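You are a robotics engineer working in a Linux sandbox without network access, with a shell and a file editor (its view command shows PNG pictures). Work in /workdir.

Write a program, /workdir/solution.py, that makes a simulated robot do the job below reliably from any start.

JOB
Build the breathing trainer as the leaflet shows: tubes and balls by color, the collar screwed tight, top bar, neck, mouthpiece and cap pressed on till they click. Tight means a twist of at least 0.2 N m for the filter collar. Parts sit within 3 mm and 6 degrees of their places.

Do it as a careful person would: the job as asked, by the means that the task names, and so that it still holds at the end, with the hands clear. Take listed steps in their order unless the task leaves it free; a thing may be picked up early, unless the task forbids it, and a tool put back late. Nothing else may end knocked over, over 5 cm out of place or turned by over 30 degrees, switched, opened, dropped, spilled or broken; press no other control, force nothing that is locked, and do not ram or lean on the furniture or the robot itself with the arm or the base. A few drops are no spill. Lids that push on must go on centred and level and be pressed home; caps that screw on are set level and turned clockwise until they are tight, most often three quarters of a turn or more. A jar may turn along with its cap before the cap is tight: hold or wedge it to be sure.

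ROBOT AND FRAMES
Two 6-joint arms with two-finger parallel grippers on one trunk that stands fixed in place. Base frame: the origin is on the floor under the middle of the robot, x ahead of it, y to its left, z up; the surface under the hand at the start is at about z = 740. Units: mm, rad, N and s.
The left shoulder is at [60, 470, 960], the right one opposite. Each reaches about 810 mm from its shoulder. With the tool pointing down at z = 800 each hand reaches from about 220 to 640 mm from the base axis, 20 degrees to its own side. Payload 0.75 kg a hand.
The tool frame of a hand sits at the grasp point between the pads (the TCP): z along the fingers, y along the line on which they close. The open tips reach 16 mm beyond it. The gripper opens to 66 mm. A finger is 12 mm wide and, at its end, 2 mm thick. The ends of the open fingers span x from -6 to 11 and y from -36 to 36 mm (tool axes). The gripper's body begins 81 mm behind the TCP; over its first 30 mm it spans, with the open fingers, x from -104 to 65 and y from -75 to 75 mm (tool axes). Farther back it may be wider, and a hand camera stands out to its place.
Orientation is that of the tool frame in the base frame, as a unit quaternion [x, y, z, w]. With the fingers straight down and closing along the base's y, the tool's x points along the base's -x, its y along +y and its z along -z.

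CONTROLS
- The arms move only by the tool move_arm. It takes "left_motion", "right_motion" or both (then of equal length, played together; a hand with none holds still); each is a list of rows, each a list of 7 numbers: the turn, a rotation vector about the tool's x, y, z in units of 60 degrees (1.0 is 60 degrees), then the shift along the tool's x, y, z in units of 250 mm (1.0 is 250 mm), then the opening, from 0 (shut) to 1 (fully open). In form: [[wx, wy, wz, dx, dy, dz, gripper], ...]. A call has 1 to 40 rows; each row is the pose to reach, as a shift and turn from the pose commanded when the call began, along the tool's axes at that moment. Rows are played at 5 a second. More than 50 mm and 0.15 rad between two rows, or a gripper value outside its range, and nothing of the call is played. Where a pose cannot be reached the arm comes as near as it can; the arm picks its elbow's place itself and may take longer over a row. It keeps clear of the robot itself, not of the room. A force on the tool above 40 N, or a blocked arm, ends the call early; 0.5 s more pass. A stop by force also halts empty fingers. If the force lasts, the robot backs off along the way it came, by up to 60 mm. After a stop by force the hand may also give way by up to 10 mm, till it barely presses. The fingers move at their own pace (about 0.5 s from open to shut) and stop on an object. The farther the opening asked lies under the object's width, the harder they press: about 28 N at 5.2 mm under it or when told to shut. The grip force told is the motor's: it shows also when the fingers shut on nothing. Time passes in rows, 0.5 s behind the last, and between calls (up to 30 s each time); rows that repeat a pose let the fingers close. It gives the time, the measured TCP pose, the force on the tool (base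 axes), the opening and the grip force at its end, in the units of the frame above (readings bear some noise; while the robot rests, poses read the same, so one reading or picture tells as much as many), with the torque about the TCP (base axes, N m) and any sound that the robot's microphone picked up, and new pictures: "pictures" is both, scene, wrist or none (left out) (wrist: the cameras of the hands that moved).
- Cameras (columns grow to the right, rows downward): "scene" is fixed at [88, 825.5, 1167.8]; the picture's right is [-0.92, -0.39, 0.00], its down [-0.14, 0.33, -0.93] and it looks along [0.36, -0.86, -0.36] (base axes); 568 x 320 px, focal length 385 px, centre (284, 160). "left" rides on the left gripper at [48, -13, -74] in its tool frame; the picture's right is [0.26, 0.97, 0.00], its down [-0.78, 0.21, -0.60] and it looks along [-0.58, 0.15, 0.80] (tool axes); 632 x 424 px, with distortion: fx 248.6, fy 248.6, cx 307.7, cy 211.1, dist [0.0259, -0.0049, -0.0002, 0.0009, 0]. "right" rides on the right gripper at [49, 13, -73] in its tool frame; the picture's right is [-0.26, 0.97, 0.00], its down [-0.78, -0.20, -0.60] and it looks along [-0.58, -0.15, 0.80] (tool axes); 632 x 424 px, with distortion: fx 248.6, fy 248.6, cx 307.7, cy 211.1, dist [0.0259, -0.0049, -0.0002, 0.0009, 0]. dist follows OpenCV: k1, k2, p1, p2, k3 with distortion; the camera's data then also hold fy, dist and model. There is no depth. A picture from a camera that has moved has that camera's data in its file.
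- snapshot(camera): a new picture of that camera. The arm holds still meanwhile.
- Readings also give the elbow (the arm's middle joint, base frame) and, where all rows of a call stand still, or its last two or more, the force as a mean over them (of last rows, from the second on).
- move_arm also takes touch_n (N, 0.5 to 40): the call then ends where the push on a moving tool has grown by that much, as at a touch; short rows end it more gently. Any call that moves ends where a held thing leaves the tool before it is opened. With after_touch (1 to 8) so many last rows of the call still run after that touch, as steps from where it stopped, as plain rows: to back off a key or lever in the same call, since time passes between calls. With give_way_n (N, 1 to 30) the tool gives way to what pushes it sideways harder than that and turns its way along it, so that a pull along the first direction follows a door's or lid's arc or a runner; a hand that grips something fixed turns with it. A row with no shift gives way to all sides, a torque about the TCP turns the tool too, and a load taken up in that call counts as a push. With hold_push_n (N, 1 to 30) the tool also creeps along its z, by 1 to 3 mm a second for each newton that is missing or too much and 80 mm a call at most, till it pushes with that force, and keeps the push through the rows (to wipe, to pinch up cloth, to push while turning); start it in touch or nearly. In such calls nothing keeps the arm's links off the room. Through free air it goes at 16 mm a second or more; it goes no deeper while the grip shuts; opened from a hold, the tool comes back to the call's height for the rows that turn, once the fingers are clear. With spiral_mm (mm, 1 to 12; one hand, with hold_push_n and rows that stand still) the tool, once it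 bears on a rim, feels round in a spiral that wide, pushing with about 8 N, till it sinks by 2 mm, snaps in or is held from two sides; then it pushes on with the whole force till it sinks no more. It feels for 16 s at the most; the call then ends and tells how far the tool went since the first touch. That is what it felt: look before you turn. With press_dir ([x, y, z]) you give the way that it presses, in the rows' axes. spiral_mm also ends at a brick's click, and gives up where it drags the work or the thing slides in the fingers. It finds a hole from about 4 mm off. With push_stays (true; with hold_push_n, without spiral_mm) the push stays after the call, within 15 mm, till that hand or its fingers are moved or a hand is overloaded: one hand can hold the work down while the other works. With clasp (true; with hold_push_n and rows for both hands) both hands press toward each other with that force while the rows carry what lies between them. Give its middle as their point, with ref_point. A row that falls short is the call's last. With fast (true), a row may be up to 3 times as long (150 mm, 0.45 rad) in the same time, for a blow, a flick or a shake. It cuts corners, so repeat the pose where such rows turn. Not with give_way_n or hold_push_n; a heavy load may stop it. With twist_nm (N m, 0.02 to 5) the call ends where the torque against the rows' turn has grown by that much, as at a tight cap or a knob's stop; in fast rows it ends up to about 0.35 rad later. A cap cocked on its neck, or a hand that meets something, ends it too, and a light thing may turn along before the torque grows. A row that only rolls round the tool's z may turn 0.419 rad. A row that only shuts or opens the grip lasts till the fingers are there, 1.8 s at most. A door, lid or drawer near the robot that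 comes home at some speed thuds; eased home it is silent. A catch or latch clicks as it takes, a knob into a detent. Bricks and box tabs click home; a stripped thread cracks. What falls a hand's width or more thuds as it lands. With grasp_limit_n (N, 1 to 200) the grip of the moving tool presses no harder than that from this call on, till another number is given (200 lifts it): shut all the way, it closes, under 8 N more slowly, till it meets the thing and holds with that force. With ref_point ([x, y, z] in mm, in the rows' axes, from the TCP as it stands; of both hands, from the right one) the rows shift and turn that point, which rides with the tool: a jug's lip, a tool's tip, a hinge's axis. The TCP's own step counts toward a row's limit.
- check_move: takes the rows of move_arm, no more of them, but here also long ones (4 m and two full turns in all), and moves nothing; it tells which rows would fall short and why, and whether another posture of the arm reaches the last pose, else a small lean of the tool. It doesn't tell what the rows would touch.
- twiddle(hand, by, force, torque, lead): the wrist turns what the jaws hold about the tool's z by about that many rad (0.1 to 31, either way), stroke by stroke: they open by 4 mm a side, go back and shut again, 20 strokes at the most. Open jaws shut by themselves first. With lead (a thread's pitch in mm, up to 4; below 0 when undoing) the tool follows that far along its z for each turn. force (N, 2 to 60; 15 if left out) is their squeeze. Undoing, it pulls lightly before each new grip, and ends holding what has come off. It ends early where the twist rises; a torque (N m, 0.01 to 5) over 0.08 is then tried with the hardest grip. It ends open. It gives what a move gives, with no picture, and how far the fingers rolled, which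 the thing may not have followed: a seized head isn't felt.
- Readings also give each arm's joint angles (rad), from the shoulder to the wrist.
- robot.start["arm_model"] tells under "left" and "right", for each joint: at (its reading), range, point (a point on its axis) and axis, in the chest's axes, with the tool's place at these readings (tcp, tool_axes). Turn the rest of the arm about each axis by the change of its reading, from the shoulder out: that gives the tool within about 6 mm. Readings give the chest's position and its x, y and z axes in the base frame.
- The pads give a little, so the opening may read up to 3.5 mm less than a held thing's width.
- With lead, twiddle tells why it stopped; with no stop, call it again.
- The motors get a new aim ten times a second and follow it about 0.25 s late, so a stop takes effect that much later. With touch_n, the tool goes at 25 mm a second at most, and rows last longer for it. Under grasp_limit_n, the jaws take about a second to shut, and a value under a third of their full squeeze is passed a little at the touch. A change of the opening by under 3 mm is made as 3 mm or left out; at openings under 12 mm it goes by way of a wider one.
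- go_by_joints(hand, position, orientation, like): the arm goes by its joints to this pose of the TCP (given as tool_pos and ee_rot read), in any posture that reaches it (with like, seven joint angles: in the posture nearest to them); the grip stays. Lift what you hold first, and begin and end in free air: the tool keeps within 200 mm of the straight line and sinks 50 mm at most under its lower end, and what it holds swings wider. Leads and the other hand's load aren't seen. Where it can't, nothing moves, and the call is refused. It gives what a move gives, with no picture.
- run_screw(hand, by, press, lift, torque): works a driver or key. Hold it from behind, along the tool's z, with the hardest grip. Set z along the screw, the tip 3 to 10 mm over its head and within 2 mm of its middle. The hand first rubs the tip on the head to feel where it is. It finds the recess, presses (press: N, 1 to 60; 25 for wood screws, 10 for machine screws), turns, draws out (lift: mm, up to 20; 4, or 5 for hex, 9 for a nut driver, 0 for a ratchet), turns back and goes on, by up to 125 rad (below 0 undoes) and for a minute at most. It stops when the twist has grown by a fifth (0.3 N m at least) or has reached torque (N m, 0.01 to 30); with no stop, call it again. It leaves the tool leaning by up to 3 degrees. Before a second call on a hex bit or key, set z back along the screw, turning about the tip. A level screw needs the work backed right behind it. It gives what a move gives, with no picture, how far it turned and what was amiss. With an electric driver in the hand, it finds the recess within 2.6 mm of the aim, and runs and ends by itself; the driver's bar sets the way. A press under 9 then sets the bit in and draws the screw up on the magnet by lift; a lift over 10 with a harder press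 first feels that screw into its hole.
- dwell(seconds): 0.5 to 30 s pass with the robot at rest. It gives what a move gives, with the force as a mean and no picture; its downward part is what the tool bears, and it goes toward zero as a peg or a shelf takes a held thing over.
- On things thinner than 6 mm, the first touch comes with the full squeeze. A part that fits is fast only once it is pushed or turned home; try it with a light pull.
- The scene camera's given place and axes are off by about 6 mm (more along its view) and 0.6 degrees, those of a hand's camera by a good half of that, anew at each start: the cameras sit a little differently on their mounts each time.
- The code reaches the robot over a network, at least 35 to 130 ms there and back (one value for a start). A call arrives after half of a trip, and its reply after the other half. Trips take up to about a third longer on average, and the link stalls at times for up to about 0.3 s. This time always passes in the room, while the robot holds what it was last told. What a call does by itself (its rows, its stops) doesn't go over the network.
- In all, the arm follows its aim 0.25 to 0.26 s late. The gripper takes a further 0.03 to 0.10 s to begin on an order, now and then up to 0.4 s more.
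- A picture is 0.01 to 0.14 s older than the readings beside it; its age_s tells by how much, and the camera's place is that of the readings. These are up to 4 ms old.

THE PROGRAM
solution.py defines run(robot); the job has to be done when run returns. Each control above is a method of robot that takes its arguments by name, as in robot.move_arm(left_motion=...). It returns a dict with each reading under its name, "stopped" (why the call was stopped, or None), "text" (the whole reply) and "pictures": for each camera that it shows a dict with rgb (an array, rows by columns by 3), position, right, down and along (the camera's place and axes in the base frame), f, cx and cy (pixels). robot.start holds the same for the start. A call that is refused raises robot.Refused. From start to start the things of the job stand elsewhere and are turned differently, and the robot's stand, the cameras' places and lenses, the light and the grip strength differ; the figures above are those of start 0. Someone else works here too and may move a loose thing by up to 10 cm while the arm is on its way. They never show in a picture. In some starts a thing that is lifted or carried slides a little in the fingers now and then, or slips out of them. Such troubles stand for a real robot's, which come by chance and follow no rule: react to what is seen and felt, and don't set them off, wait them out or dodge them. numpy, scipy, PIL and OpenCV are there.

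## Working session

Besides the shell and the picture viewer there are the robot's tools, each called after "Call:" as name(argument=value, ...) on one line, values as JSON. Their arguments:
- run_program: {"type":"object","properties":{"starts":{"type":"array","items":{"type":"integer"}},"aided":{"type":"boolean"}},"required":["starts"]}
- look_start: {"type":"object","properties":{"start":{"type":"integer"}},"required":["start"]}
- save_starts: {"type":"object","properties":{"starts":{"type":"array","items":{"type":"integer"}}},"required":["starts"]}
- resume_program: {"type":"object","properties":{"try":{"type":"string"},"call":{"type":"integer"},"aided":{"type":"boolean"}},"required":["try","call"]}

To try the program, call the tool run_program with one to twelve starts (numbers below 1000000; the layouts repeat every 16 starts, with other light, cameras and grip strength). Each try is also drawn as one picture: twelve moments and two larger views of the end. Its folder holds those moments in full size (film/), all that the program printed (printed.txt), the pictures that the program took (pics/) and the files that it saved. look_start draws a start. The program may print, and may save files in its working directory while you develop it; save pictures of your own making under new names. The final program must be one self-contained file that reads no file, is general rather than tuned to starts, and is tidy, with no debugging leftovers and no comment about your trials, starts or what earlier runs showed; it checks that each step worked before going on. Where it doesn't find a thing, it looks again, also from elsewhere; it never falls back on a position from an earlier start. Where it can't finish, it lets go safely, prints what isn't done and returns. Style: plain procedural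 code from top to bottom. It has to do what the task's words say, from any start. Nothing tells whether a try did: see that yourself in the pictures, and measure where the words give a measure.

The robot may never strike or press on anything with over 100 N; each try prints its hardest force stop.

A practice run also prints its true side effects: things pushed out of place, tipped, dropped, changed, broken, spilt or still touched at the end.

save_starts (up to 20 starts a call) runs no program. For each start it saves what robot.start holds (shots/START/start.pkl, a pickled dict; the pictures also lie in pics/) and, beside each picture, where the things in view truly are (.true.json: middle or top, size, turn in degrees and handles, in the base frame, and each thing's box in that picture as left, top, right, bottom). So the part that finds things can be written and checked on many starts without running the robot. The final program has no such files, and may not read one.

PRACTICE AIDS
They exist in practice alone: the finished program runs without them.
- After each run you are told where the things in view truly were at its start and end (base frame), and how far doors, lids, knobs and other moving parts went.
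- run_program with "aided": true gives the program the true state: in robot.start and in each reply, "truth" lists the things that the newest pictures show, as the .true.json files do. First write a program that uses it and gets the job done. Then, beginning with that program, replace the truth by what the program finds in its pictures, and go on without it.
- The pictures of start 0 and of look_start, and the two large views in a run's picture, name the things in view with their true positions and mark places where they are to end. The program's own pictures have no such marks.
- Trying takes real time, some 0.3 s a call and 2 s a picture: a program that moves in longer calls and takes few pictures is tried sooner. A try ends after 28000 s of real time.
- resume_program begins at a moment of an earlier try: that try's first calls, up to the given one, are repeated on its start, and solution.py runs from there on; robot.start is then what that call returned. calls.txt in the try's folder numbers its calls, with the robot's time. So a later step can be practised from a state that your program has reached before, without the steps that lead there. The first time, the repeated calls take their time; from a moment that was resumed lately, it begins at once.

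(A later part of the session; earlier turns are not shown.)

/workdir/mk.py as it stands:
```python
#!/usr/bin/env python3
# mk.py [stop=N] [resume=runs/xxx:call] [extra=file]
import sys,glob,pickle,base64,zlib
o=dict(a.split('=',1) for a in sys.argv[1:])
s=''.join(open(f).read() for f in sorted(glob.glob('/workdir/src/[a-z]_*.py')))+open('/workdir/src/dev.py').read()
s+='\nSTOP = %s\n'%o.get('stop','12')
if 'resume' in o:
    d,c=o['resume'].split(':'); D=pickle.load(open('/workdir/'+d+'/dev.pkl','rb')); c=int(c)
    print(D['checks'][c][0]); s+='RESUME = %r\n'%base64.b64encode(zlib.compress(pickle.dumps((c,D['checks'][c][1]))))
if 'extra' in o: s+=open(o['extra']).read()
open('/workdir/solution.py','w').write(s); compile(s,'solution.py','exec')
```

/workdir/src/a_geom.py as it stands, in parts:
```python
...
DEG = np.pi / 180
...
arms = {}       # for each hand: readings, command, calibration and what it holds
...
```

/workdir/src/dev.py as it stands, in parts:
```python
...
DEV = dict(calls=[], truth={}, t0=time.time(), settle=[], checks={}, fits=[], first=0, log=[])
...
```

```bash
cd /workdir && cat src/h_work.py src/i_main.py src/dev.py off.py fv.py
```

```text
# ---------------------------------------------------------------- moving and looking

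SURVEY = [(280, 200, 1000, -75, -8), (370, 120, 1000, -15, -16), (400, 280, 960, -10, 0), (520, 240, 1000, -105, -8),
          (500, 400, 950, -90, 0), (370, 360, 950, -105, -16), (280, 400, 950, -75, 0)]   # x, y, z, yaw, pitch (left hand)
GOOD_SCORE = .4


def travel(hand, goal):
    """Takes the tool to a pose along a path that keeps clear of everything."""
    q = joints_for(hand, goal)
    lack, path = route(hand, true_joints(hand), q)
    if lack < 0: say('  route lack', lack)  # DEV
    if lack < -10:
        raise Trouble('the %s arm has no free way' % hand)
    follow(hand, path)
    learn_lag(hand, q)


def park(hand):
    goal = frame((270, 420 * SIDE[hand], 1000), downward(0))
    if np.linalg.norm(gap(goal, tool(hand))[:3]) > 30:
        travel(hand, goal)


def stand_off(grip):
    return grip @ frame((0, 0, -STAND_OFF))


def views_from(hand, stations):
    views = []
    arms[hand]['grip'] = FULL_OPENING
    park(other_hand(hand))
    for station in stations:
        travel(hand, station)
        views.append(look(hand))
    return views


def survey_views(hand):
    s = SIDE[hand]
    return views_from(hand, [frame((x, s * y, z), downward(s * yaw, pitch)) for x, y, z, yaw, pitch in SURVEY])


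def assembly():
    """The model of the base with the parts that are on it."""
    return MODELS['base'] + [dict(solid, low=solid['low'] + SEATS[name], high=solid['high'] + SEATS[name])
                             for name in seated for solid in MODELS[name]]


def set_base(T):
    poses['base'] = T
    poses.update({name: T @ frame(SEATS[name]) for name in seated})


def sight_base(views, moved):
    """Finds the base in these views and calibrates the arms by it."""
    for view in views:
        found = refind_base(locate_camera(view), assembly(), poses['base'], 50)
        if found['score'] > .55 and found['count'] > 120:
            note_base(view, found, moved)
            set_base(sightings[-1]['stay']['T'])
            moved = False
        dev_fit('sight', view, 'base', assembly(), found)  # DEV
    for view in views:
        locate_camera(view)


def study_base(moved):
    """Takes close views of the base with both hands, and gives them."""
    views, count = [], len(sightings)
    for hand in sorted(SIDE, key=lambda hand: abs(tool(hand)[1, 3])):
        park(other_hand(hand))
        close = views_from(hand, viewpoints(hand, place(poses['base'], (10, -20, 30)), 3))
        sight_base(close, moved and len(sightings) == count)
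        views += close
    return views


def spot_base(views):
    """Looks for the base all over these views, and calibrates the arms by those that show it."""
    fits = [(found, view) for view in views for found in find_base(view, assembly()) if found['score'] > .5 and found['count'] > 120]
    if not fits:
        raise Trouble('the base is not in sight')
    found, best = max(fits, key=lambda f: base_merit(f[0]))
    set_base(found['T'])
    sight_base(sorted(views, key=lambda view: (view['hand'] != best['hand'], np.abs(view['reading'] - best['reading']).sum())), True)


def survey():
    """Looks the table over and finds the mat, the leaflet, the base and the parts."""
    views = []
    for hand in SIDE:
        views += survey_views(hand)
        fit_mount(hand, views[-len(SURVEY):])
    spot_base(views)
    if not find_mat(views):
        raise Trouble('the mat is not in sight')
    find_leaflet(views)
    views += study_base(False)
    find_mat([locate_camera(view) for view in views])
    find_leaflet(views)
    if STOP < 0: return  # DEV
    search(PARTS, views)
    for name in PARTS: say('found', name, DEV['score'].get(name), *([centre(name, poses[name]) - DEV['truth'][TN[name]]['centre'], standing(poses[name]), DEV['truth'][TN[name]]['tilt']] if name in poses and TN[name] in DEV['truth'] else []))  # DEV


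def look_for(name, last=None):
    """Finds a part that has gone astray: first round the place where it was, then all over the table."""
    hands = sorted(SIDE, key=lambda hand: 0 if last is None else np.linalg.norm(shoulder(hand) - last))
    views = []
    for hand, close in [(hands[0], True)] * (last is not None) + [(hand, False) for hand in hands]:
        park(other_hand(hand))
        views += views_from(hand, viewpoints(hand, np.r_[last[:2], MAT_Z], 3)) if close else survey_views(hand)
        if views:
            search([name], views)
        if name in poses:
            return
    raise Trouble('the %s is not in sight' % name)


def like(name, T, reference):
    """The pose that looks the same as T and is turned the least from the reference."""
    if kind(name) == 'ball':
        return shifted(reference, centre(name, T) - centre(name, reference))
    if not is_round(name):
        return min(T @ symmetries(name), key=lambda option: np.linalg.norm(gap(option, reference)[3:]))
    axis = T[:3, 2] * (-1 if name == 'filter' and T[:3, 2] @ reference[:3, 2] < 0 else 1)
    turned = frame(R=swing(reference[:3, 2], axis) @ reference[:3, :3])
    return shifted(turned, centre(name, T) - centre(name, turned))


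def refind(view, name, anyhow=False):
    """Fits a loose thing near the place where it was; with anyhow, also resting in any other way."""
    model, T = MODELS[name], poses[name]
    if name == 'base':
        return refind_base(view, model, T, 40)
    span = 18 * view['f'] / np.linalg.norm(centre(name, T) - view['T'][:3, 3])
    T = best_shift(view, model, T, span)[1]
    starts = [T, poses[name]] + [f['T'] for f in (match_spot(view, name, pixels_of(view, place(T, anchor_of(name)))) if anyhow else [])]
    fits = [fit([view], model, start, *resting(name, start), scene_without(name)) for start in starts]
    found = max(fits, key=lambda f: merit(f) + .04 * (f['T'][:3, 2] @ T[:3, 2] > .9))
    return dict(found, T=like(name, found['T'], T))


def inspect(hand, name):
    """Looks at a loose thing from close by, and at what lies round it."""
    view, last = look(hand), centre(name, poses[name])
    found = refind(view, name, True)
    dev_fit('inspect', view, name, MODELS[name], found)  # DEV
    stayed = np.linalg.norm(centre(name, found['T']) - last) < 8 and found['T'][:3, 2] @ poses[name][:3, 2] > .95
    if merit(found) < GOOD_SCORE - .1 * stayed and name != 'base':
        del poses[name]
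        look_for(name, last)
        raise Trouble('the %s was not in its place' % name)
    poses[name] = found['T']
    for other in [n for n in PARTS if n in poses and n != name and n not in seated]:
        if np.linalg.norm(centre(other, poses[other]) - last) < 140:
            found = refind(view, other)
            if merit(found) > GOOD_SCORE + .1:
                poses[other] = found['T']


# ---------------------------------------------------------------- picking and placing

PAD = np.array([3.5, 0, 8.5])


def grip_weight(hand, name, T, shift, tilt):
    """The weight of the expected pose of a held thing, which can slide and pivot only between the pads."""
    grip = tool(hand)
    lever = np.eye(6)
    lever[:3, 3:] = np.cross(np.eye(3), place(grip, PAD) - T[:3, 3]).T
    axes = both_axes(grip[:3, :3]).T @ lever
    return axes.T @ np.diag(1 / np.square([shift, .25, shift, .4 * DEG, (.01 if kind(name) == 'ball' else tilt) * DEG, .4 * DEG])) @ axes


def centred(name, in_hand):
    """The pose that a thing takes in the hand when the fingers close on it."""
    if kind(name) == 'ball':
        return shifted(in_hand, centre(name, in_hand) * (0, -1, 0))
    across = in_hand[:3, 0 if name == 'base' else 1]
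    R = swing(in_hand[:3, 2], in_hand[:3, 2] * (1, 0, 1)) if is_round(name) else swing(across, across * (0, 1, 0))
    local = place(inv(in_hand), PAD)
    pivot = (np.sign(local[0]) * 83.4, 0, local[2]) if name == 'base' else local * ((0, 0, 1) if is_round(name) else (1, 0, 1))
    R = R @ in_hand[:3, :3]
    return frame(place(in_hand, pivot) * (1, 0, 1) - R @ pivot, R)


def holding(hand):
    name = arms[hand]['held']
    return name is not None and -5 < arms[hand]['opening'] - WIDTHS[kind(name)] < 3


def check_hold(hand):
    if not holding(hand):
        raise Trouble('the %s is not in the fingers' % arms[hand]['held'])


def see_held(view):
    """Finds how the held thing sits in the fingers."""
    hand = view['hand']
    check_hold(hand)
    name, in_hand, fits = arms[hand]['held'], arms[hand]['in_hand'], []
    for x, z, pivot in [(0, 0, 0), (-4, 0, 0), (4, 0, 0), (0, -5, 0), (0, 5, 0), (0, 10, 0), (0, 0, -7), (0, 0, 7)]:
        T = tool(hand) @ frame(PAD + (x, 0, z), about(1, pivot * DEG * (kind(name) != 'ball'))) @ frame(-PAD) @ in_hand
        found = fit([view], MODELS[name], T, T, grip_weight(hand, name, T, 1.5, 2), scene_without(name), (7, 4, 2.5, 2.5))
        fits.append(dict(found, score=found['score'] - .05 * any((x, z, pivot))))
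    found = max(fits, key=merit)
    if merit(found) > PLAIN_SCORE + .1:
        arms[hand]['in_hand'] = inv(tool(hand)) @ found['T']
    dev_fit('held', view, name, MODELS[name], found); say('     slid', gap(arms[hand]['in_hand'], in_hand) * [1, 1, 1, 57, 57, 57], arms[hand]['opening'])  # DEV


def pick(name, plan):
    """Takes up a loose thing for the move that the plan gives; gives that move."""
    for _ in range(4):
        move = plan()
        if move is None:
            raise Trouble('no hand can take the %s' % name)
        say('MOVE', name, move['hand'], float(move['cost']), move['seating'], move['goal'][:3, 3])  # DEV
        hand, hold, planned = move['hand'], inv(poses[name]) @ move['pick'], poses[name]
        before = grip_costs(hand, name, planned, move['pick'], 25, 14)
        park(other_hand(hand))
        arms[hand]['grip'] = min(WIDTHS[kind(name)] + 14, FULL_OPENING)
        travel(hand, stand_off(move['pick']))
        inspect(hand, name)
        step = gap(poses[name] @ hold, move['pick'])
        if np.linalg.norm(step[:3]) < 12 and np.linalg.norm(step[3:]) < .25 and grip_costs(hand, name, poses[name], poses[name] @ hold, 25, 14) < before + 1.2:
            break
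    else:
        raise Trouble('the %s keeps changing its place' % name)
    slide(hand, stand_off(poses[name] @ hold))
    settle(hand, stand_off(poses[name] @ hold), 2, PAD)
    slide(hand, poses[name] @ hold)
    view = look(hand)
    found = fit([view], MODELS[name], poses[name], poses[name], spread(1.5, 1, 1, 2), scene_without(name))
    dev_fit('at grip', view, name, MODELS[name], found); say('     moved', gap(found['T'], poses[name]) * [1, 1, 1, 57, 57, 57])  # DEV
    if merit(found) > GOOD_SCORE:
        poses[name] = found['T']
    settle(hand, poses[name] @ hold, 1.2, PAD)
    arms[hand].update(held=name, in_hand=centred(name, inv(tool(hand)) @ poses.pop(name)))
    set_grip(hand, 0)
    say('  grip', arms[hand]['opening'], link['reply'][hand + '_finger_force'])  # DEV
    check_hold(hand)
    slide(hand, shifted(tool(hand), 25 * UP))
    check_hold(hand)
    move['goal'] = move['leave'] @ inv(hold)
    return move


def let_go(hand):
    """Opens the fingers a little and backs away from what they held."""
    arm = arms[hand]
    name, arm['held'] = arm['held'], None
    poses[name] = tool(hand) @ arm['in_hand']
    set_grip(hand, WIDTHS[kind(name)] + 8)
    slide(hand, stand_off(tool(hand)))


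def put_down(hand, goal):
    """Sets the held thing down on the mat or the table."""
    name = arms[hand]['held']
    travel(hand, shifted(goal, 25 * UP) @ inv(arms[hand]['in_hand']))
    see_held(look(hand))
    grip = goal @ inv(arms[hand]['in_hand'])
    slide(hand, shifted(grip, 7 * UP))
    settle(hand, shifted(grip, 7 * UP), 1.5, PAD)
    slide(hand, shifted(grip, -2.5 * UP), 3)
    check_hold(hand)
    let_go(hand)
    poses[name] = resting(name, poses[name])[0]


# ---------------------------------------------------------------- assembling

def see_assembly(view):
    """Finds the base, with what is on it, in a close view."""
    hand, model, T = view['hand'], assembly(), poses['base']
    held = [(MODELS[arms[hand]['held']], tool(hand) @ arms[hand]['in_hand'])] if arms[hand]['held'] else []
    weight = spread(2, 1.5, .4, .7)
    found = fit([view], model, T, T, weight, held)
    if found['score'] < .55:
        steps = np.vstack([np.eye(6)[[0, 1, 5]] * sign for sign in (1, -1)]) * (4, 4, 0, 0, 0, .05)
        starts = [best_shift(view, model, T, 40)[1]] + [nudged(T, step) for step in steps]
        fits = [fit([view], model, start, start, weight / 4, held) for start in starts]
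        found = max([found] + fits, key=lambda f: merit(f) + .05 * (f is found))
    dev_fit('assembly', view, 'base', model, found)  # DEV
    if merit(found) < GOOD_SCORE - .1:
        raise Trouble('the base is not in its place')
    set_base(found['T'])


def aim(hand):
    """Looks, and gives the tool pose that has the held part where it is let go."""
    name, view = arms[hand]['held'], look(hand)
    see_held(view)
    see_assembly(view)
    T = tool(hand) @ arms[hand]['in_hand']
    goal = release_pose(name)
    return like(name, goal, T) @ inv(arms[hand]['in_hand'])


def insert(hand, goal):
    """Lowers the held part into its seat till it bears; gives the tool pose that has it there."""
    name = arms[hand]['held']
    entry = ENTRIES[kind(name)]
    if name == 'top bar':
        travel(hand, shifted(goal, 35 * UP + 55 * poses['base'][:3, 1]) @ inv(arms[hand]['in_hand']))
        see_assembly(look(hand))
    travel(hand, shifted(goal, (entry + 14) * UP) @ inv(arms[hand]['in_hand']))
    for attempt in range(5):
        grip = aim(hand)
        tip = centre(name, arms[hand]['in_hand']) if kind(name) == 'ball' else arms[hand]['in_hand'][:3, 3]
        slide(hand, shifted(grip, (entry + 4) * UP))
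        grip = aim(hand)
        grip = shifted(grip, 1.5 * (attempt > 1) * about(2, 2.1 * attempt)[:, 0])
        settle(hand, shifted(grip, (entry + 3) * UP), .6, tip)
        slide(hand, grip, 3)
        short = (place(tool(hand), tip) - place(grip, tip))[2]
        say('  lowered', place(tool(hand), tip) - place(grip, tip), link['reply'][hand + '_force'])  # DEV
        if kind(name) in DROPS and short < 2:
            return grip
        press(hand, grip, place(grip, tip), [2, 4, 4, 4, 0])
        short = (place(tool(hand), tip) - place(grip, tip))[2]
        say('  tried', place(tool(hand), tip) - place(grip, tip), link['reply'][hand + '_force'])  # DEV
        check_hold(hand)
        if short < entry - 4:
            return grip
        slide(hand, shifted(grip, (entry + 10) * UP))
    raise Trouble('the %s does not go in' % name)


def heard(sound):
    return sound in link['reply']['text']


def press_home(hand, grip):
    """Presses the held part harder and harder till it clicks."""
    point, clicked = (grip @ arms[hand]['in_hand'])[:3, 3], False
    for force in range(5, 36, 5):
        press(hand, grip, point, [force - 3, force - 1, force, force])
        say('  press', force, gap(tool(hand), grip) * [1, 1, 1, 57, 57, 57], link['reply'][hand + '_force'], arms[hand]['opening'])  # DEV
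        clicked = heard('click') or heard('snap')
        if clicked:
            break
    press(hand, grip, point, np.linspace(force, 0, 6))
    say('  unloaded', gap(tool(hand), grip) * [1, 1, 1, 57, 57, 57], link['reply'][hand + '_force'])  # DEV
    return clicked


def steady_base(hand, busy):
    """Grips the top bar, well clear of the other hand's postures, and bears down on it."""
    ways = [frame((x, 0, 15), downward(spin, lean)) @ frame(-PAD) for x in (-65, -45) for spin in (0, 180) for lean in (-20, 0, 20)]
    grips = poses['top bar'] @ np.array(ways)
    costs = grip_costs(hand, 'top bar', poses['top bar'], grips, 25, 14)
    spheres = arm_spheres(hand, inverse(hand, grips)[0], FULL_OPENING)
    apart = np.min([from_other_arm(hand, spheres, q) for q in busy], 0)
    grip = grips[np.argmin(costs + np.maximum(60 - apart, 0) / 8)]
    say('  steady', costs, apart)  # DEV
    arms[hand]['grip'] = WIDTHS['bar'] + 14
    travel(hand, stand_off(grip))
    settle(hand, stand_off(grip), 2, PAD)
    slide(hand, grip)
    settle(hand, grip, 1.5, PAD)
    set_grip(hand, 0)
    if abs(arms[hand]['opening'] - WIDTHS['bar']) > 4:
        raise Trouble('the top bar is not in the fingers')
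    press(hand, tool(hand), place(tool(hand), PAD), [3, 6, 8, 8])


def stroke_range(hand, grip):
    """The widest span of clockwise turns from this grip on the collar that keeps the hand clear of the base."""
    turns = np.arange(-150, 151, 2) * DEG
    q, margin = inverse(hand, shifted(grip, -2 * UP) @ frame(R=about(2, turns)))
    room = clearance(arm_spheres(hand, q, WIDTHS['collar'] + 8), [name for name in poses if name not in ('collar', 'mat')])
    blocked = (room < 1.5) | (margin < .03)
    first, last = max(turns[blocked & (turns < 0)], default=turns[0]), min(turns[blocked & (turns > 0)], default=turns[-1])
    return min(first + 20 * DEG, 0), max(last - 20 * DEG, 0)


def screw_collar(hand, grip):
    """Turns the held collar, stroke by stroke, till it is tight, while the other hand holds the base."""
    first, last = stroke_range(hand, grip)
    say('  strokes', first / DEG, last / DEG)  # DEV
    steady_base(other_hand(hand), [joints_for(hand, grip @ frame(R=about(2, angle))) for angle in (first, 0, last)])
    angle, total, twist = 0, 0, 0
    for stroke in range(30):
        while angle < last - 1e-3 and twist < .36:
            step = min(4 * DEG if total > 200 * DEG or twist > .1 else 10 * DEG, last - angle)
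            angle, total = angle + step, total + step
            press(hand, grip @ frame(R=about(2, angle)), grip[:3, 3], [4, 4])
            twist = link['reply'][hand + '_ft_torque'][2]
            say('   turn', int(total / DEG), gap(tool(hand), grip @ frame(R=about(2, angle))) * [1, 1, 1, 57, 57, 57], link['reply'][hand + '_ft_torque'], link['reply'][hand + '_force'], link['reply']['left_ft_torque'][2])  # DEV
        if twist >= .36:
            break
        press(hand, grip @ frame(R=about(2, angle)), grip[:3, 3], [0])
        set_grip(hand, WIDTHS['collar'] + 8)
        angle = first
        follow(hand, joint_path(hand, [true_joints(hand), joints_for(hand, grip @ frame(R=about(2, angle)))]))
        settle(hand, grip @ frame(R=about(2, angle)), 1.2, PAD)
        look(hand); say('  truth', DEV['truth'].get(TN['collar']), DEV['truth'].get(TN['base']))  # DEV
        set_grip(hand, 0)
    follow(hand, [true_joints(hand)])
    other = other_hand(hand)
    follow(other, [true_joints(other)])
    set_grip(other, WIDTHS['bar'] + 14)
    slide(other, stand_off(tool(other)))
    park(other)


def seat(name, move):
    hand = move['hand']
    grip = insert(hand, move['goal'])
    if name in CLICKING:
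        press_home(hand, grip)
    if name == 'collar':
        screw_collar(hand, tool(hand))
    let_go(hand)
    view, before = look(hand), assembly()
    seated.append(name)
    see_assembly(view)
    T = poses['base'] @ frame(SEATS[name])
    found = fit([view], MODELS[name], T, T, spread(3, 4, 3, .5), [(before, poses['base'])])
    dev_fit('seated', view, name, MODELS[name], found); say('     off seat', gap(inv(poses['base']) @ found['T'], frame(SEATS[name])) * [1, 1, 1, 57, 57, 57], [DEV['truth'].get(TN[name], {}).get(k) for k in ('centre', 'foot_top_z', 'tilt')])  # DEV


CLICKING = ['top bar', 'neck', 'mouthpiece', 'cap']


# ---------------------------------------------------------------- the job

def put_aside(hand):
    """Sets what the hand holds down at the nearest free place."""
    name = arms[hand]['held']
    T = tool(hand) @ arms[hand]['in_hand']
    turns = about(2, np.arange(-90, 91, 30) * DEG) @ resting(name, T)[0][:3, :3]
    goals = [(cost + grip_costs(hand, name, goal, goal @ inv(arms[hand]['in_hand']), 25, 8), goal)
             for cost, goal in rests(name, [hand], turns, 6)]
    cost, goal = min(goals, key=lambda g: g[0], default=(np.inf, None))
    put_down(hand, goal if np.isfinite(cost) else resting(name, T)[0])


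def recover():
    """Frees both hands after a step that did not work, and looks for what they have lost."""
    lost = []
    for hand, arm in arms.items():
        follow(hand, [true_joints(hand)])
        if holding(hand):
            slide(hand, shifted(tool(hand), 30 * UP))
        if holding(hand):
            put_aside(hand)
            continue
        if arm['held']:
            lost.append((arm['held'], place(tool(hand), PAD)))
            arm['held'] = None
        if arm['grip'] == 0:
            set_grip(hand, arm['opening'] + 8)
            slide(hand, stand_off(tool(hand)))
    for name, last in lost:
        look_for(name, last)


def place_base():
    move = pick('base', plan_base)
    put_down(move['hand'], move['goal'])
    inspect(move['hand'], 'base')
    if move['last']:
        study_base(True)
    return move['last']


def move_part(name):
    if name not in poses:
        look_for(name)
    move = pick(name, lambda: plan_part(name))
    if move['seating']:
        seat(name, move)
    else:
        put_down(move['hand'], move['goal'])
    return name in seated


def work_on(name):
    """Moves a thing, in as many steps as it takes, to its place."""
    troubled = False
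    for _ in range(9):
        try:
            if troubled:
                recover()
            troubled = False
            if name in seated or (place_base() if name == 'base' else move_part(name)):
                return
            dev_check('via ' + name)  # DEV
        except Trouble as trouble:
            say('TROUBLE', trouble)  # DEV
            print('%s: %s' % (name, trouble))
            troubled = True
    raise Trouble('the %s could not be put in its place' % name)


def run(robot):
    start_arms(Tap(robot))
    try:
        if not dev_resume():
            survey()
            dev_check('survey')
            if STOP < 0: return dev_save()
        if not seated and len({id(s['stay']) for s in sightings}) < 2:
            work_on('base')
            dev_check('base')
        for name in PARTS[:STOP]:
            if name not in seated:
                work_on(name)
                dev_check(name)
        for hand in SIDE:
            park(hand)
    except Exception:
        import traceback; say(traceback.format_exc()); print(traceback.format_exc()[-400:])
    dev_save()


import pickle, time, copy, os, base64, zlib
np.set_printoptions(precision=1, suppress=True, linewidth=170)
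DEV = dict(calls=[], truth={}, t0=time.time(), settle=[], checks={}, fits=[], first=0, log=[])
def say(*a):
    s = '[%d] ' % (DEV['first'] + len(DEV['calls']) - 1) + ' '.join(str(np.round(x, 2)) if isinstance(x, float) else str(x) for x in a)
    DEV['log'].append(s)
    with open('log.txt', 'a') as f: f.write(s + '\n')
class Tap:
    def __init__(s, robot):
        s.r = robot; s.start = robot.start; s.Refused = robot.Refused; s.keep('start', {}, robot.start)
    def keep(s, name, a, r):
        for o in r.get('truth') or []: DEV['truth'][o['name']] = o
        e = {k: v for k, v in r.items() if k != 'pictures'}
        e['pictures'] = {c: {k: (cv2.imencode('.png', v)[1] if k == 'rgb' else v) for k, v in p.items()} for c, p in (r.get('pictures') or {}).items()}
        e['commands'] = {h: a_.get('command') for h, a_ in arms.items()}
        DEV['calls'].append(e)
    def __getattr__(s, name):
        def f(**a):
            r = getattr(s.r, name)(**a); s.keep(name, a, r)
            t = [l for l in r.get('text', '').split('\n') if not l.startswith(('stops so far', 'time_s', 'left', 'right', 'chest', 'truth', 'picture')) and l.strip()]
            if r.get('stopped') or t: say('   !', r.get('stopped'), str(t)[:300])
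            return r
        return f
def dev_state():
    return copy.deepcopy(dict(arms=arms, poses=poses, seated=seated, sightings=sightings))
def dev_check(label):
    DEV['checks'][DEV['first'] + len(DEV['calls']) - 1] = (label, dev_state()); say('CHECK', label, 'real', int(time.time() - DEV['t0']), 'sim', link['reply']['time_s'])
def dev_resume():
    if 'RESUME' not in globals(): return False
    DEV['first'], st = pickle.loads(zlib.decompress(base64.b64decode(RESUME)))
    arms.update(st['arms']); poses.update(st['poses']); seated.extend(st['seated']); sightings.extend(st['sightings'])
    return True
def dev_fit(label, view, name, model, found):
    DEV['fits'].append(dict(label=label, call=len(DEV['calls']) - 1, hand=view['hand'], camera=view['T'], mount=mount(view['hand']), name=name, model=model, T=found['T'], score=found['score'], count=found['count']))
    o = DEV['truth'].get(TN.get(name)); err = ''
    if o: err = (place(found['T'], (0, -34, 62.5)) if name == 'base' else centre(name, found['T'])) - o['centre']
    say('  fit', label, name, 'score', float(found['score']), found['count'], 'err', err, 'tilt', int(angle_between(found['T'][:3, 2], UP) / DEG), o and o['tilt'])
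TN = {'base': 'trainer base', 'top bar': 'top bar', 'filter': 'pleated filter', 'collar': 'filter collar', 'neck': 'ribbed neck', 'mouthpiece': 'mouthpiece', 'cap': 'dust cap', 'leaflet': 'trainer leaflet'}
for c in COLOURS: TN[c + ' tube'] = c + ' banded tube'; TN[c + ' ball'] = c + ' float ball'
def dev_save():
    pickle.dump(DEV, open('dev.pkl', 'wb'))
import glob,sys
for f in sorted(glob.glob('/workdir/src/[a-z]_*.py')): exec(compile(open(f).read(),f,'exec'))
exec(open('/workdir/src/dev.py').read())
def load(d):
    D=pickle.load(open(d+'/dev.pkl','rb'))
    class R: pass
    R.start=decode(D['calls'][0]); link.clear(); arms.clear(); poses.clear(); seated.clear(); sightings.clear(); start_arms(R)
    return D
def decode(e):
    e=dict(e); e['pictures']={c:dict(p,rgb=cv2.imdecode(p['rgb'],1)) for c,p in e['pictures'].items()}; return e
def views_of(D,idx=None):
    out=[]
    for i,e in enumerate(D['calls']):
        if idx is not None and i not in idx: continue
        for h in e['pictures']:
            if h!='scene':
                take_readings(decode(e)); out.append(dict(last_view(h),i=i))
    return out
TN={'base':'trainer base','top bar':'top bar','filter':'pleated filter','collar':'filter collar','neck':'ribbed neck','mouthpiece':'mouthpiece','cap':'dust cap','leaflet':'trainer leaflet'}
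for c in COLOURS: TN[c+' tube']=c+' banded tube'; TN[c+' ball']=c+' float ball'
def true_base(o):
    R=about(2,o['yaw']*DEG); return frame(np.array(o['centre'])-R@[0,-34,62.5],R)
def draw(v,items,sc=2,others=(),flip=True):
    im=cv2.resize(v['rgb'][:,:,::-1],None,fx=sc,fy=sc,interpolation=cv2.INTER_CUBIC)
    im[cv2.resize(v['free'],None,fx=sc,fy=sc)<.5,2]=110
    for model,T in items:
        P,n,hue=contour(v,model,T,list(others))
        for p in pixels_of(v,place(T,P)): cv2.circle(im,tuple(np.round((p+.5)*sc-.5).astype(int)),1 if sc>1.5 else 0,(255,0,255),-1)
    return np.ascontiguousarray(im[::-1,::-1]) if flip else im
def sheet(ims,cols,f='v/a.png'):
    ims=list(ims)
    while len(ims)%cols: ims.append(ims[0]*0)
    cv2.imwrite('/workdir/'+f,np.vstack([np.hstack(ims[i:i+cols]) for i in range(0,len(ims),cols)]))
# fv.py run  call[,call..] [scale] : overlays of logged fits
exec(open('off.py').read())
D=load('runs/'+sys.argv[1]); sc=float(sys.argv[3]) if len(sys.argv)>3 else 1.2
ims=[]
for c in map(int,sys.argv[2].split(',')):
    c-=D['first']; e=decode(D['calls'][c]); take_readings(e); h=[k for k in e['pictures'] if k!='scene'][0]
    F=[f for f in D['fits'] if f['call']==c and f['label']!='sight']
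    if F: arms[h]['mount']=F[0]['mount']
    v=last_view(h)
    if F: v['T']=F[0]['camera']
    im=cv2.resize(v['rgb'][:,:,::-1],None,fx=sc,fy=sc,interpolation=cv2.INTER_CUBIC)
    for f in F:
        P,n,hue=contour(v,f['model'],f['T'],[(g['model'],g['T']) for g in F if g is not f])
        for p in pixels_of(v,place(f['T'],P)): cv2.circle(im,tuple(np.round((p+.5)*sc-.5).astype(int)),1 if sc>1.9 else 0,(255,0,255) if f['name']!='base' else (0,255,255),-1)
    if len(sys.argv)>4:
        x0,y0,x1,y1=[int(int(a)*sc) for a in sys.argv[4].split(',')]; im=im[y0:y1,x0:x1]
    im=np.ascontiguousarray(im[::-1,::-1]); cv2.putText(im,str(c+D['first']),(4,18),0,.6,(255,255,255),2); ims.append(im)
sheet(ims,max(1,min(len(ims),int(1600/ims[0].shape[1]))))
```

```bash
cd /workdir && python - <<'E'
import re
s=open('src/h_work.py').read()
s=s.replace("link['reply']['left_ft_torque'][2])  # DEV","link['reply']['left_ft_torque'][2], 'lag', np.round((arms[hand]['command'] - arms[hand]['reading']) / DEG, 2).tolist())  # DEV")
open('src/h_work.py','w').write(s)
E
./mk.py && echo ok
```

```text
ok
```

Call:
run_program(starts=[10,13], aided=true)

```text
start 10: the program ran to its end; ended at 575 s after 289 calls; force stops 0; side effects: none; picture: runs/014_start10/film.png
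truly, at the start (base frame, mm): trainer base middle [336.0, 1.0, 808.0], turned 105.0 degrees; red banded tube middle [583.0, 212.0, 792.0], turned -127.0 degrees; red float ball middle [451.0, 161.0, 758.0], turned -171.0 degrees; yellow banded tube middle [515.0, 158.0, 798.0], turned 62.0 degrees; yellow float ball middle [398.0, 300.0, 760.0], turned -91.0 degrees; green banded tube middle [488.0, 287.0, 798.0], turned 25.0 degrees; green float ball middle [418.0, 204.0, 758.0], turned -76.0 degrees; pleated filter middle [403.0, -252.0, 759.0], turned -53.0 degrees; top bar middle [309.0, 217.0, 757.0], turned 109.0 degrees; filter collar middle [482.0, -117.0, 765.0], turned 82.0 degrees; ribbed neck middle [411.0, -347.0, 752.0], turned -95.0 degrees; mouthpiece middle [368.0, -144.0, 763.0], turned -91.0 degrees; dust cap middle [290.0, -209.0, 755.0], turned 19.0 degrees; trainer board middle [400.0, 35.0, 745.0], turned -91.0 degrees
truly, at the end (base frame, mm): trainer base middle [349.0, 6.0, 808.0], turned -32.0 degrees; red banded tube middle [329.0, 58.0, 818.0], turned -150.0 degrees; red float ball middle [329.0, 58.0, 778.0], turned 177.0 degrees; yellow banded tube middle [367.0, 34.0, 818.0], turned 122.0 degrees; yellow float ball middle [366.0, 34.0, 778.0], turned -106.0 degrees; green banded tube middle [405.0, 11.0, 818.0], turned 8.0 degrees; green float ball middle [405.0, 11.0, 778.0], turned -96.0 degrees; pleated filter middle [403.0, -252.0, 759.0], turned -53.0 degrees; top bar middle [367.0, 35.0, 876.0], turned 149.0 degrees; filter collar middle [482.0, -118.0, 765.0], turned 82.0 degrees; ribbed neck middle [411.0, -347.0, 752.0], turned -95.0 degrees; mouthpiece middle [368.0, -144.0, 763.0], turned -91.0 degrees; dust cap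 middle [290.0, -209.0, 755.0], turned 19.0 degrees; trainer board middle [400.0, 35.0, 745.0], turned -91.0 degrees
filter: the filter was not in its place
filter: no hand can take the filter
filter: no hand can take the filter
filter: no hand can take the filter
filter: no hand can take the filter
filter: no hand can take the filter
filter: no hand can take the filter
filter: no hand can take the filter
filter: no hand can take the filter
Traceback (most recent call last):
  File "solution.py", line 1739, in run
    work_on(name)
    ~~~~~~~^^^^^^
  File "solution.py", line 1724, in work_on
    raise Trouble('the %s could not be put in its place' % name)
<run_path>.Trouble: the filter could not be put in its place

start 13: the program ran to its end; ended at 1419 s after 768 calls; force stops 0; side effects: none; picture: runs/014_start13/film.png
truly, at the start (base frame, mm): trainer base middle [381.0, -13.0, 807.0], turned -116.0 degrees; red banded tube middle [545.0, 240.0, 798.0], turned -90.0 degrees; red float ball middle [465.0, 185.0, 760.0], turned -90.0 degrees; yellow banded tube middle [545.0, 185.0, 798.0], turned -90.0 degrees; yellow float ball middle [457.0, 410.0, 752.0], turned -142.0 degrees; green banded tube middle [545.0, 295.0, 798.0], turned -90.0 degrees; green float ball middle [501.0, 243.0, 758.0], turned -25.0 degrees; pleated filter middle [481.0, -314.0, 753.0], turned -25.0 degrees; top bar middle [363.0, 243.0, 757.0], turned -122.0 degrees; filter collar middle [592.0, -148.0, 765.0], turned -52.0 degrees; ribbed neck middle [470.0, -253.0, 758.0], turned -72.0 degrees; mouthpiece middle [440.0, -150.0, 763.0], turned -90.0 degrees; dust cap middle [385.0, -205.0, 755.0], turned -90.0 degrees; trainer board middle [470.0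, 30.0, 745.0], turned -90.0 degrees
truly, at the end (base frame, mm): trainer base middle [372.0, 35.0, 808.0], turned -63.0 degrees; red banded tube middle [384.0, 90.0, 818.0], turned -79.0 degrees; red float ball middle [384.0, 90.0, 778.0], turned -106.0 degrees; yellow banded tube middle [404.0, 51.0, 818.0], turned 172.0 degrees; yellow float ball middle [404.0, 51.0, 778.0], turned 97.0 degrees; green banded tube middle [425.0, 11.0, 818.0], turned -117.0 degrees; green float ball middle [422.0, 10.0, 778.0], turned -47.0 degrees; top bar middle [407.0, 51.0, 875.0], turned -63.0 degrees; filter collar middle [371.0, -39.0, 789.0], turned -60.0 degrees; ribbed neck middle [471.0, -252.0, 758.0], turned -72.0 degrees; mouthpiece middle [441.0, -149.0, 763.0], turned -90.0 degrees; dust cap middle [386.0, -204.0, 755.0], turned -90.0 degrees
collar: the right arm was stopped: stopped in row 2 (right hand): the held thing left the tool; the commanded pose is now the measured one
collar: the collar is not in sight
collar: the collar is not in sight
collar: the collar is not in sight
collar: the collar is not in sight
collar: the collar is not in sight
collar: the collar is not in sight
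collar: the collar is not in sight
Traceback (most recent call last):
  File "solution.py", line 1739, in run
    work_on(name)
    ~~~~~~~^^^^^^
  File "solution.py", line 1724, in work_on
    raise Trouble('the %s could not be put in its place' % name)
<run_path>.Trouble: the collar could not be put in its place
```

```bash
cd /workdir; grep -n "found\|CHECK\|TROUBLE" runs/014_start10/log.txt | cut -c1-150 | head -50; grep -n "found\|CHECK" runs/014_start13/log.txt | cut -c1-150; grep -A3 "MOVE filter" runs/014_start10/log.txt | cut -c1-200
```

```text
22:[43] found red tube 0.8 [ 1.4 -0.7 -2.6] True 0
23:[43] found yellow tube 0.78 [ 0.1 -1.3 -2.5] True 0
24:[43] found green tube 0.87 [ 0.7 -3.4 -1.2] True 0
25:[43] found red ball 0.74 [ 1.4 -1.2 -1.9] True 0
26:[43] found yellow ball 0.79 [ 1.6 -0.4 -1.9] True 0
27:[43] found green ball 0.53 [ 0.8 -0.9 -1.9] True 0
28:[43] found top bar 0.92 [ 1.4 -0.  -1.6] True 0
29:[43] found filter 0.52 [280.3 480.8  -6.1] True 0
30:[43] found collar 0.85 [-0.  -2.2 -0.7] True 0
31:[43] found neck 0.44 [298.  269.2   1.8] False 90
32:[43] found mouthpiece 0.44 [379.4 511.2 -11.3] False 0
33:[43] found cap 0.39 [453.7 405.5  -5.2] True 0
34:[43] CHECK survey real 188 sim 109.8
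52:[76] CHECK base real 330 sim 221.7
77:[115] CHECK red tube real 430 sim 284.2
94:[140] CHECK yellow tube real 498 sim 324.3
111:[163] CHECK green tube real 560 sim 361.2
127:[183] CHECK red ball real 609 sim 392.9
144:[204] CHECK yellow ball real 663 sim 427.3
162:[223] CHECK green ball real 712 sim 458.7
187:[251] CHECK top bar real 795 sim 503.0
190:[273] TROUBLE the filter was not in its place
191:[275] TROUBLE no hand can take the filter
192:[277] TROUBLE no hand can take the filter
193:[279] TROUBLE no hand can take the filter
194:[281] TROUBLE no hand can take the filter
195:[283] TROUBLE no hand can take the filter
196:[285] TROUBLE no hand can take the filter
197:[287] TROUBLE no hand can take the filter
198:[289] TROUBLE no hand can take the filter
21:[43] found red tube 0.71 [-2.5  5.3 -1.3] True 0
22:[43] found yellow tube 0.81 [-1.5  5.9 -1.5] True 0
23:[43] found green tube 0.6 [-2.1  5.9 -1.3] True 0
24:[43] found red ball 0.7 [-0.7  5.4 -1.6] True 0
25:[43] found yellow ball 0.8 [-3.4  5.7 -0.9] True 0
26:[43] found green ball 0.56 [-1.4  5.6 -1.6] True 0
27:[43] found top bar 0.82 [-1.2  4.3 -1.6] True 0
28:[43] found filter 0.9 [ 5.8  4.9 -1.7] True 0
29:[43] found collar 0.78 [ 3.8  6.8 -1.9] True 0
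30:[43] found neck 0.69 [ 4.6  5.2 -0.9] False 90
31:[43] found mouthpiece 0.81 [ 3.5  4.6 -0.2] True 0
32:[43] found cap 0.94 [ 4.3  3.8 -0.5] True 0
33:[43] CHECK survey real 189 sim 107.2
48:[72] CHECK base real 302 sim 198.1
65:[97] CHECK red tube real 374 sim 244.0
83:[121] CHECK yellow tube real 441 sim 285.6
101:[145] CHECK green tube real 502 sim 324.0
118:[169] CHECK red ball real 557 sim 360.0
135:[190] CHECK yellow ball real 611 sim 397.1
152:[215] CHECK green ball real 673 sim 437.4
178:[244] CHECK top bar real 767 sim 484.7
195:[268] CHECK filter real 834 sim 528.1
203:[281] CHECK via collar real 884 sim 561.9
[251] MOVE filter left 10.4 False [308.  -79.4 746. ]
[253]   fit inspect filter score 0.24 136 err [284.  481.3  -5.7] tilt 0 0
[273] TROUBLE the filter was not in its place
[275] TROUBLE no hand can take the filter
```

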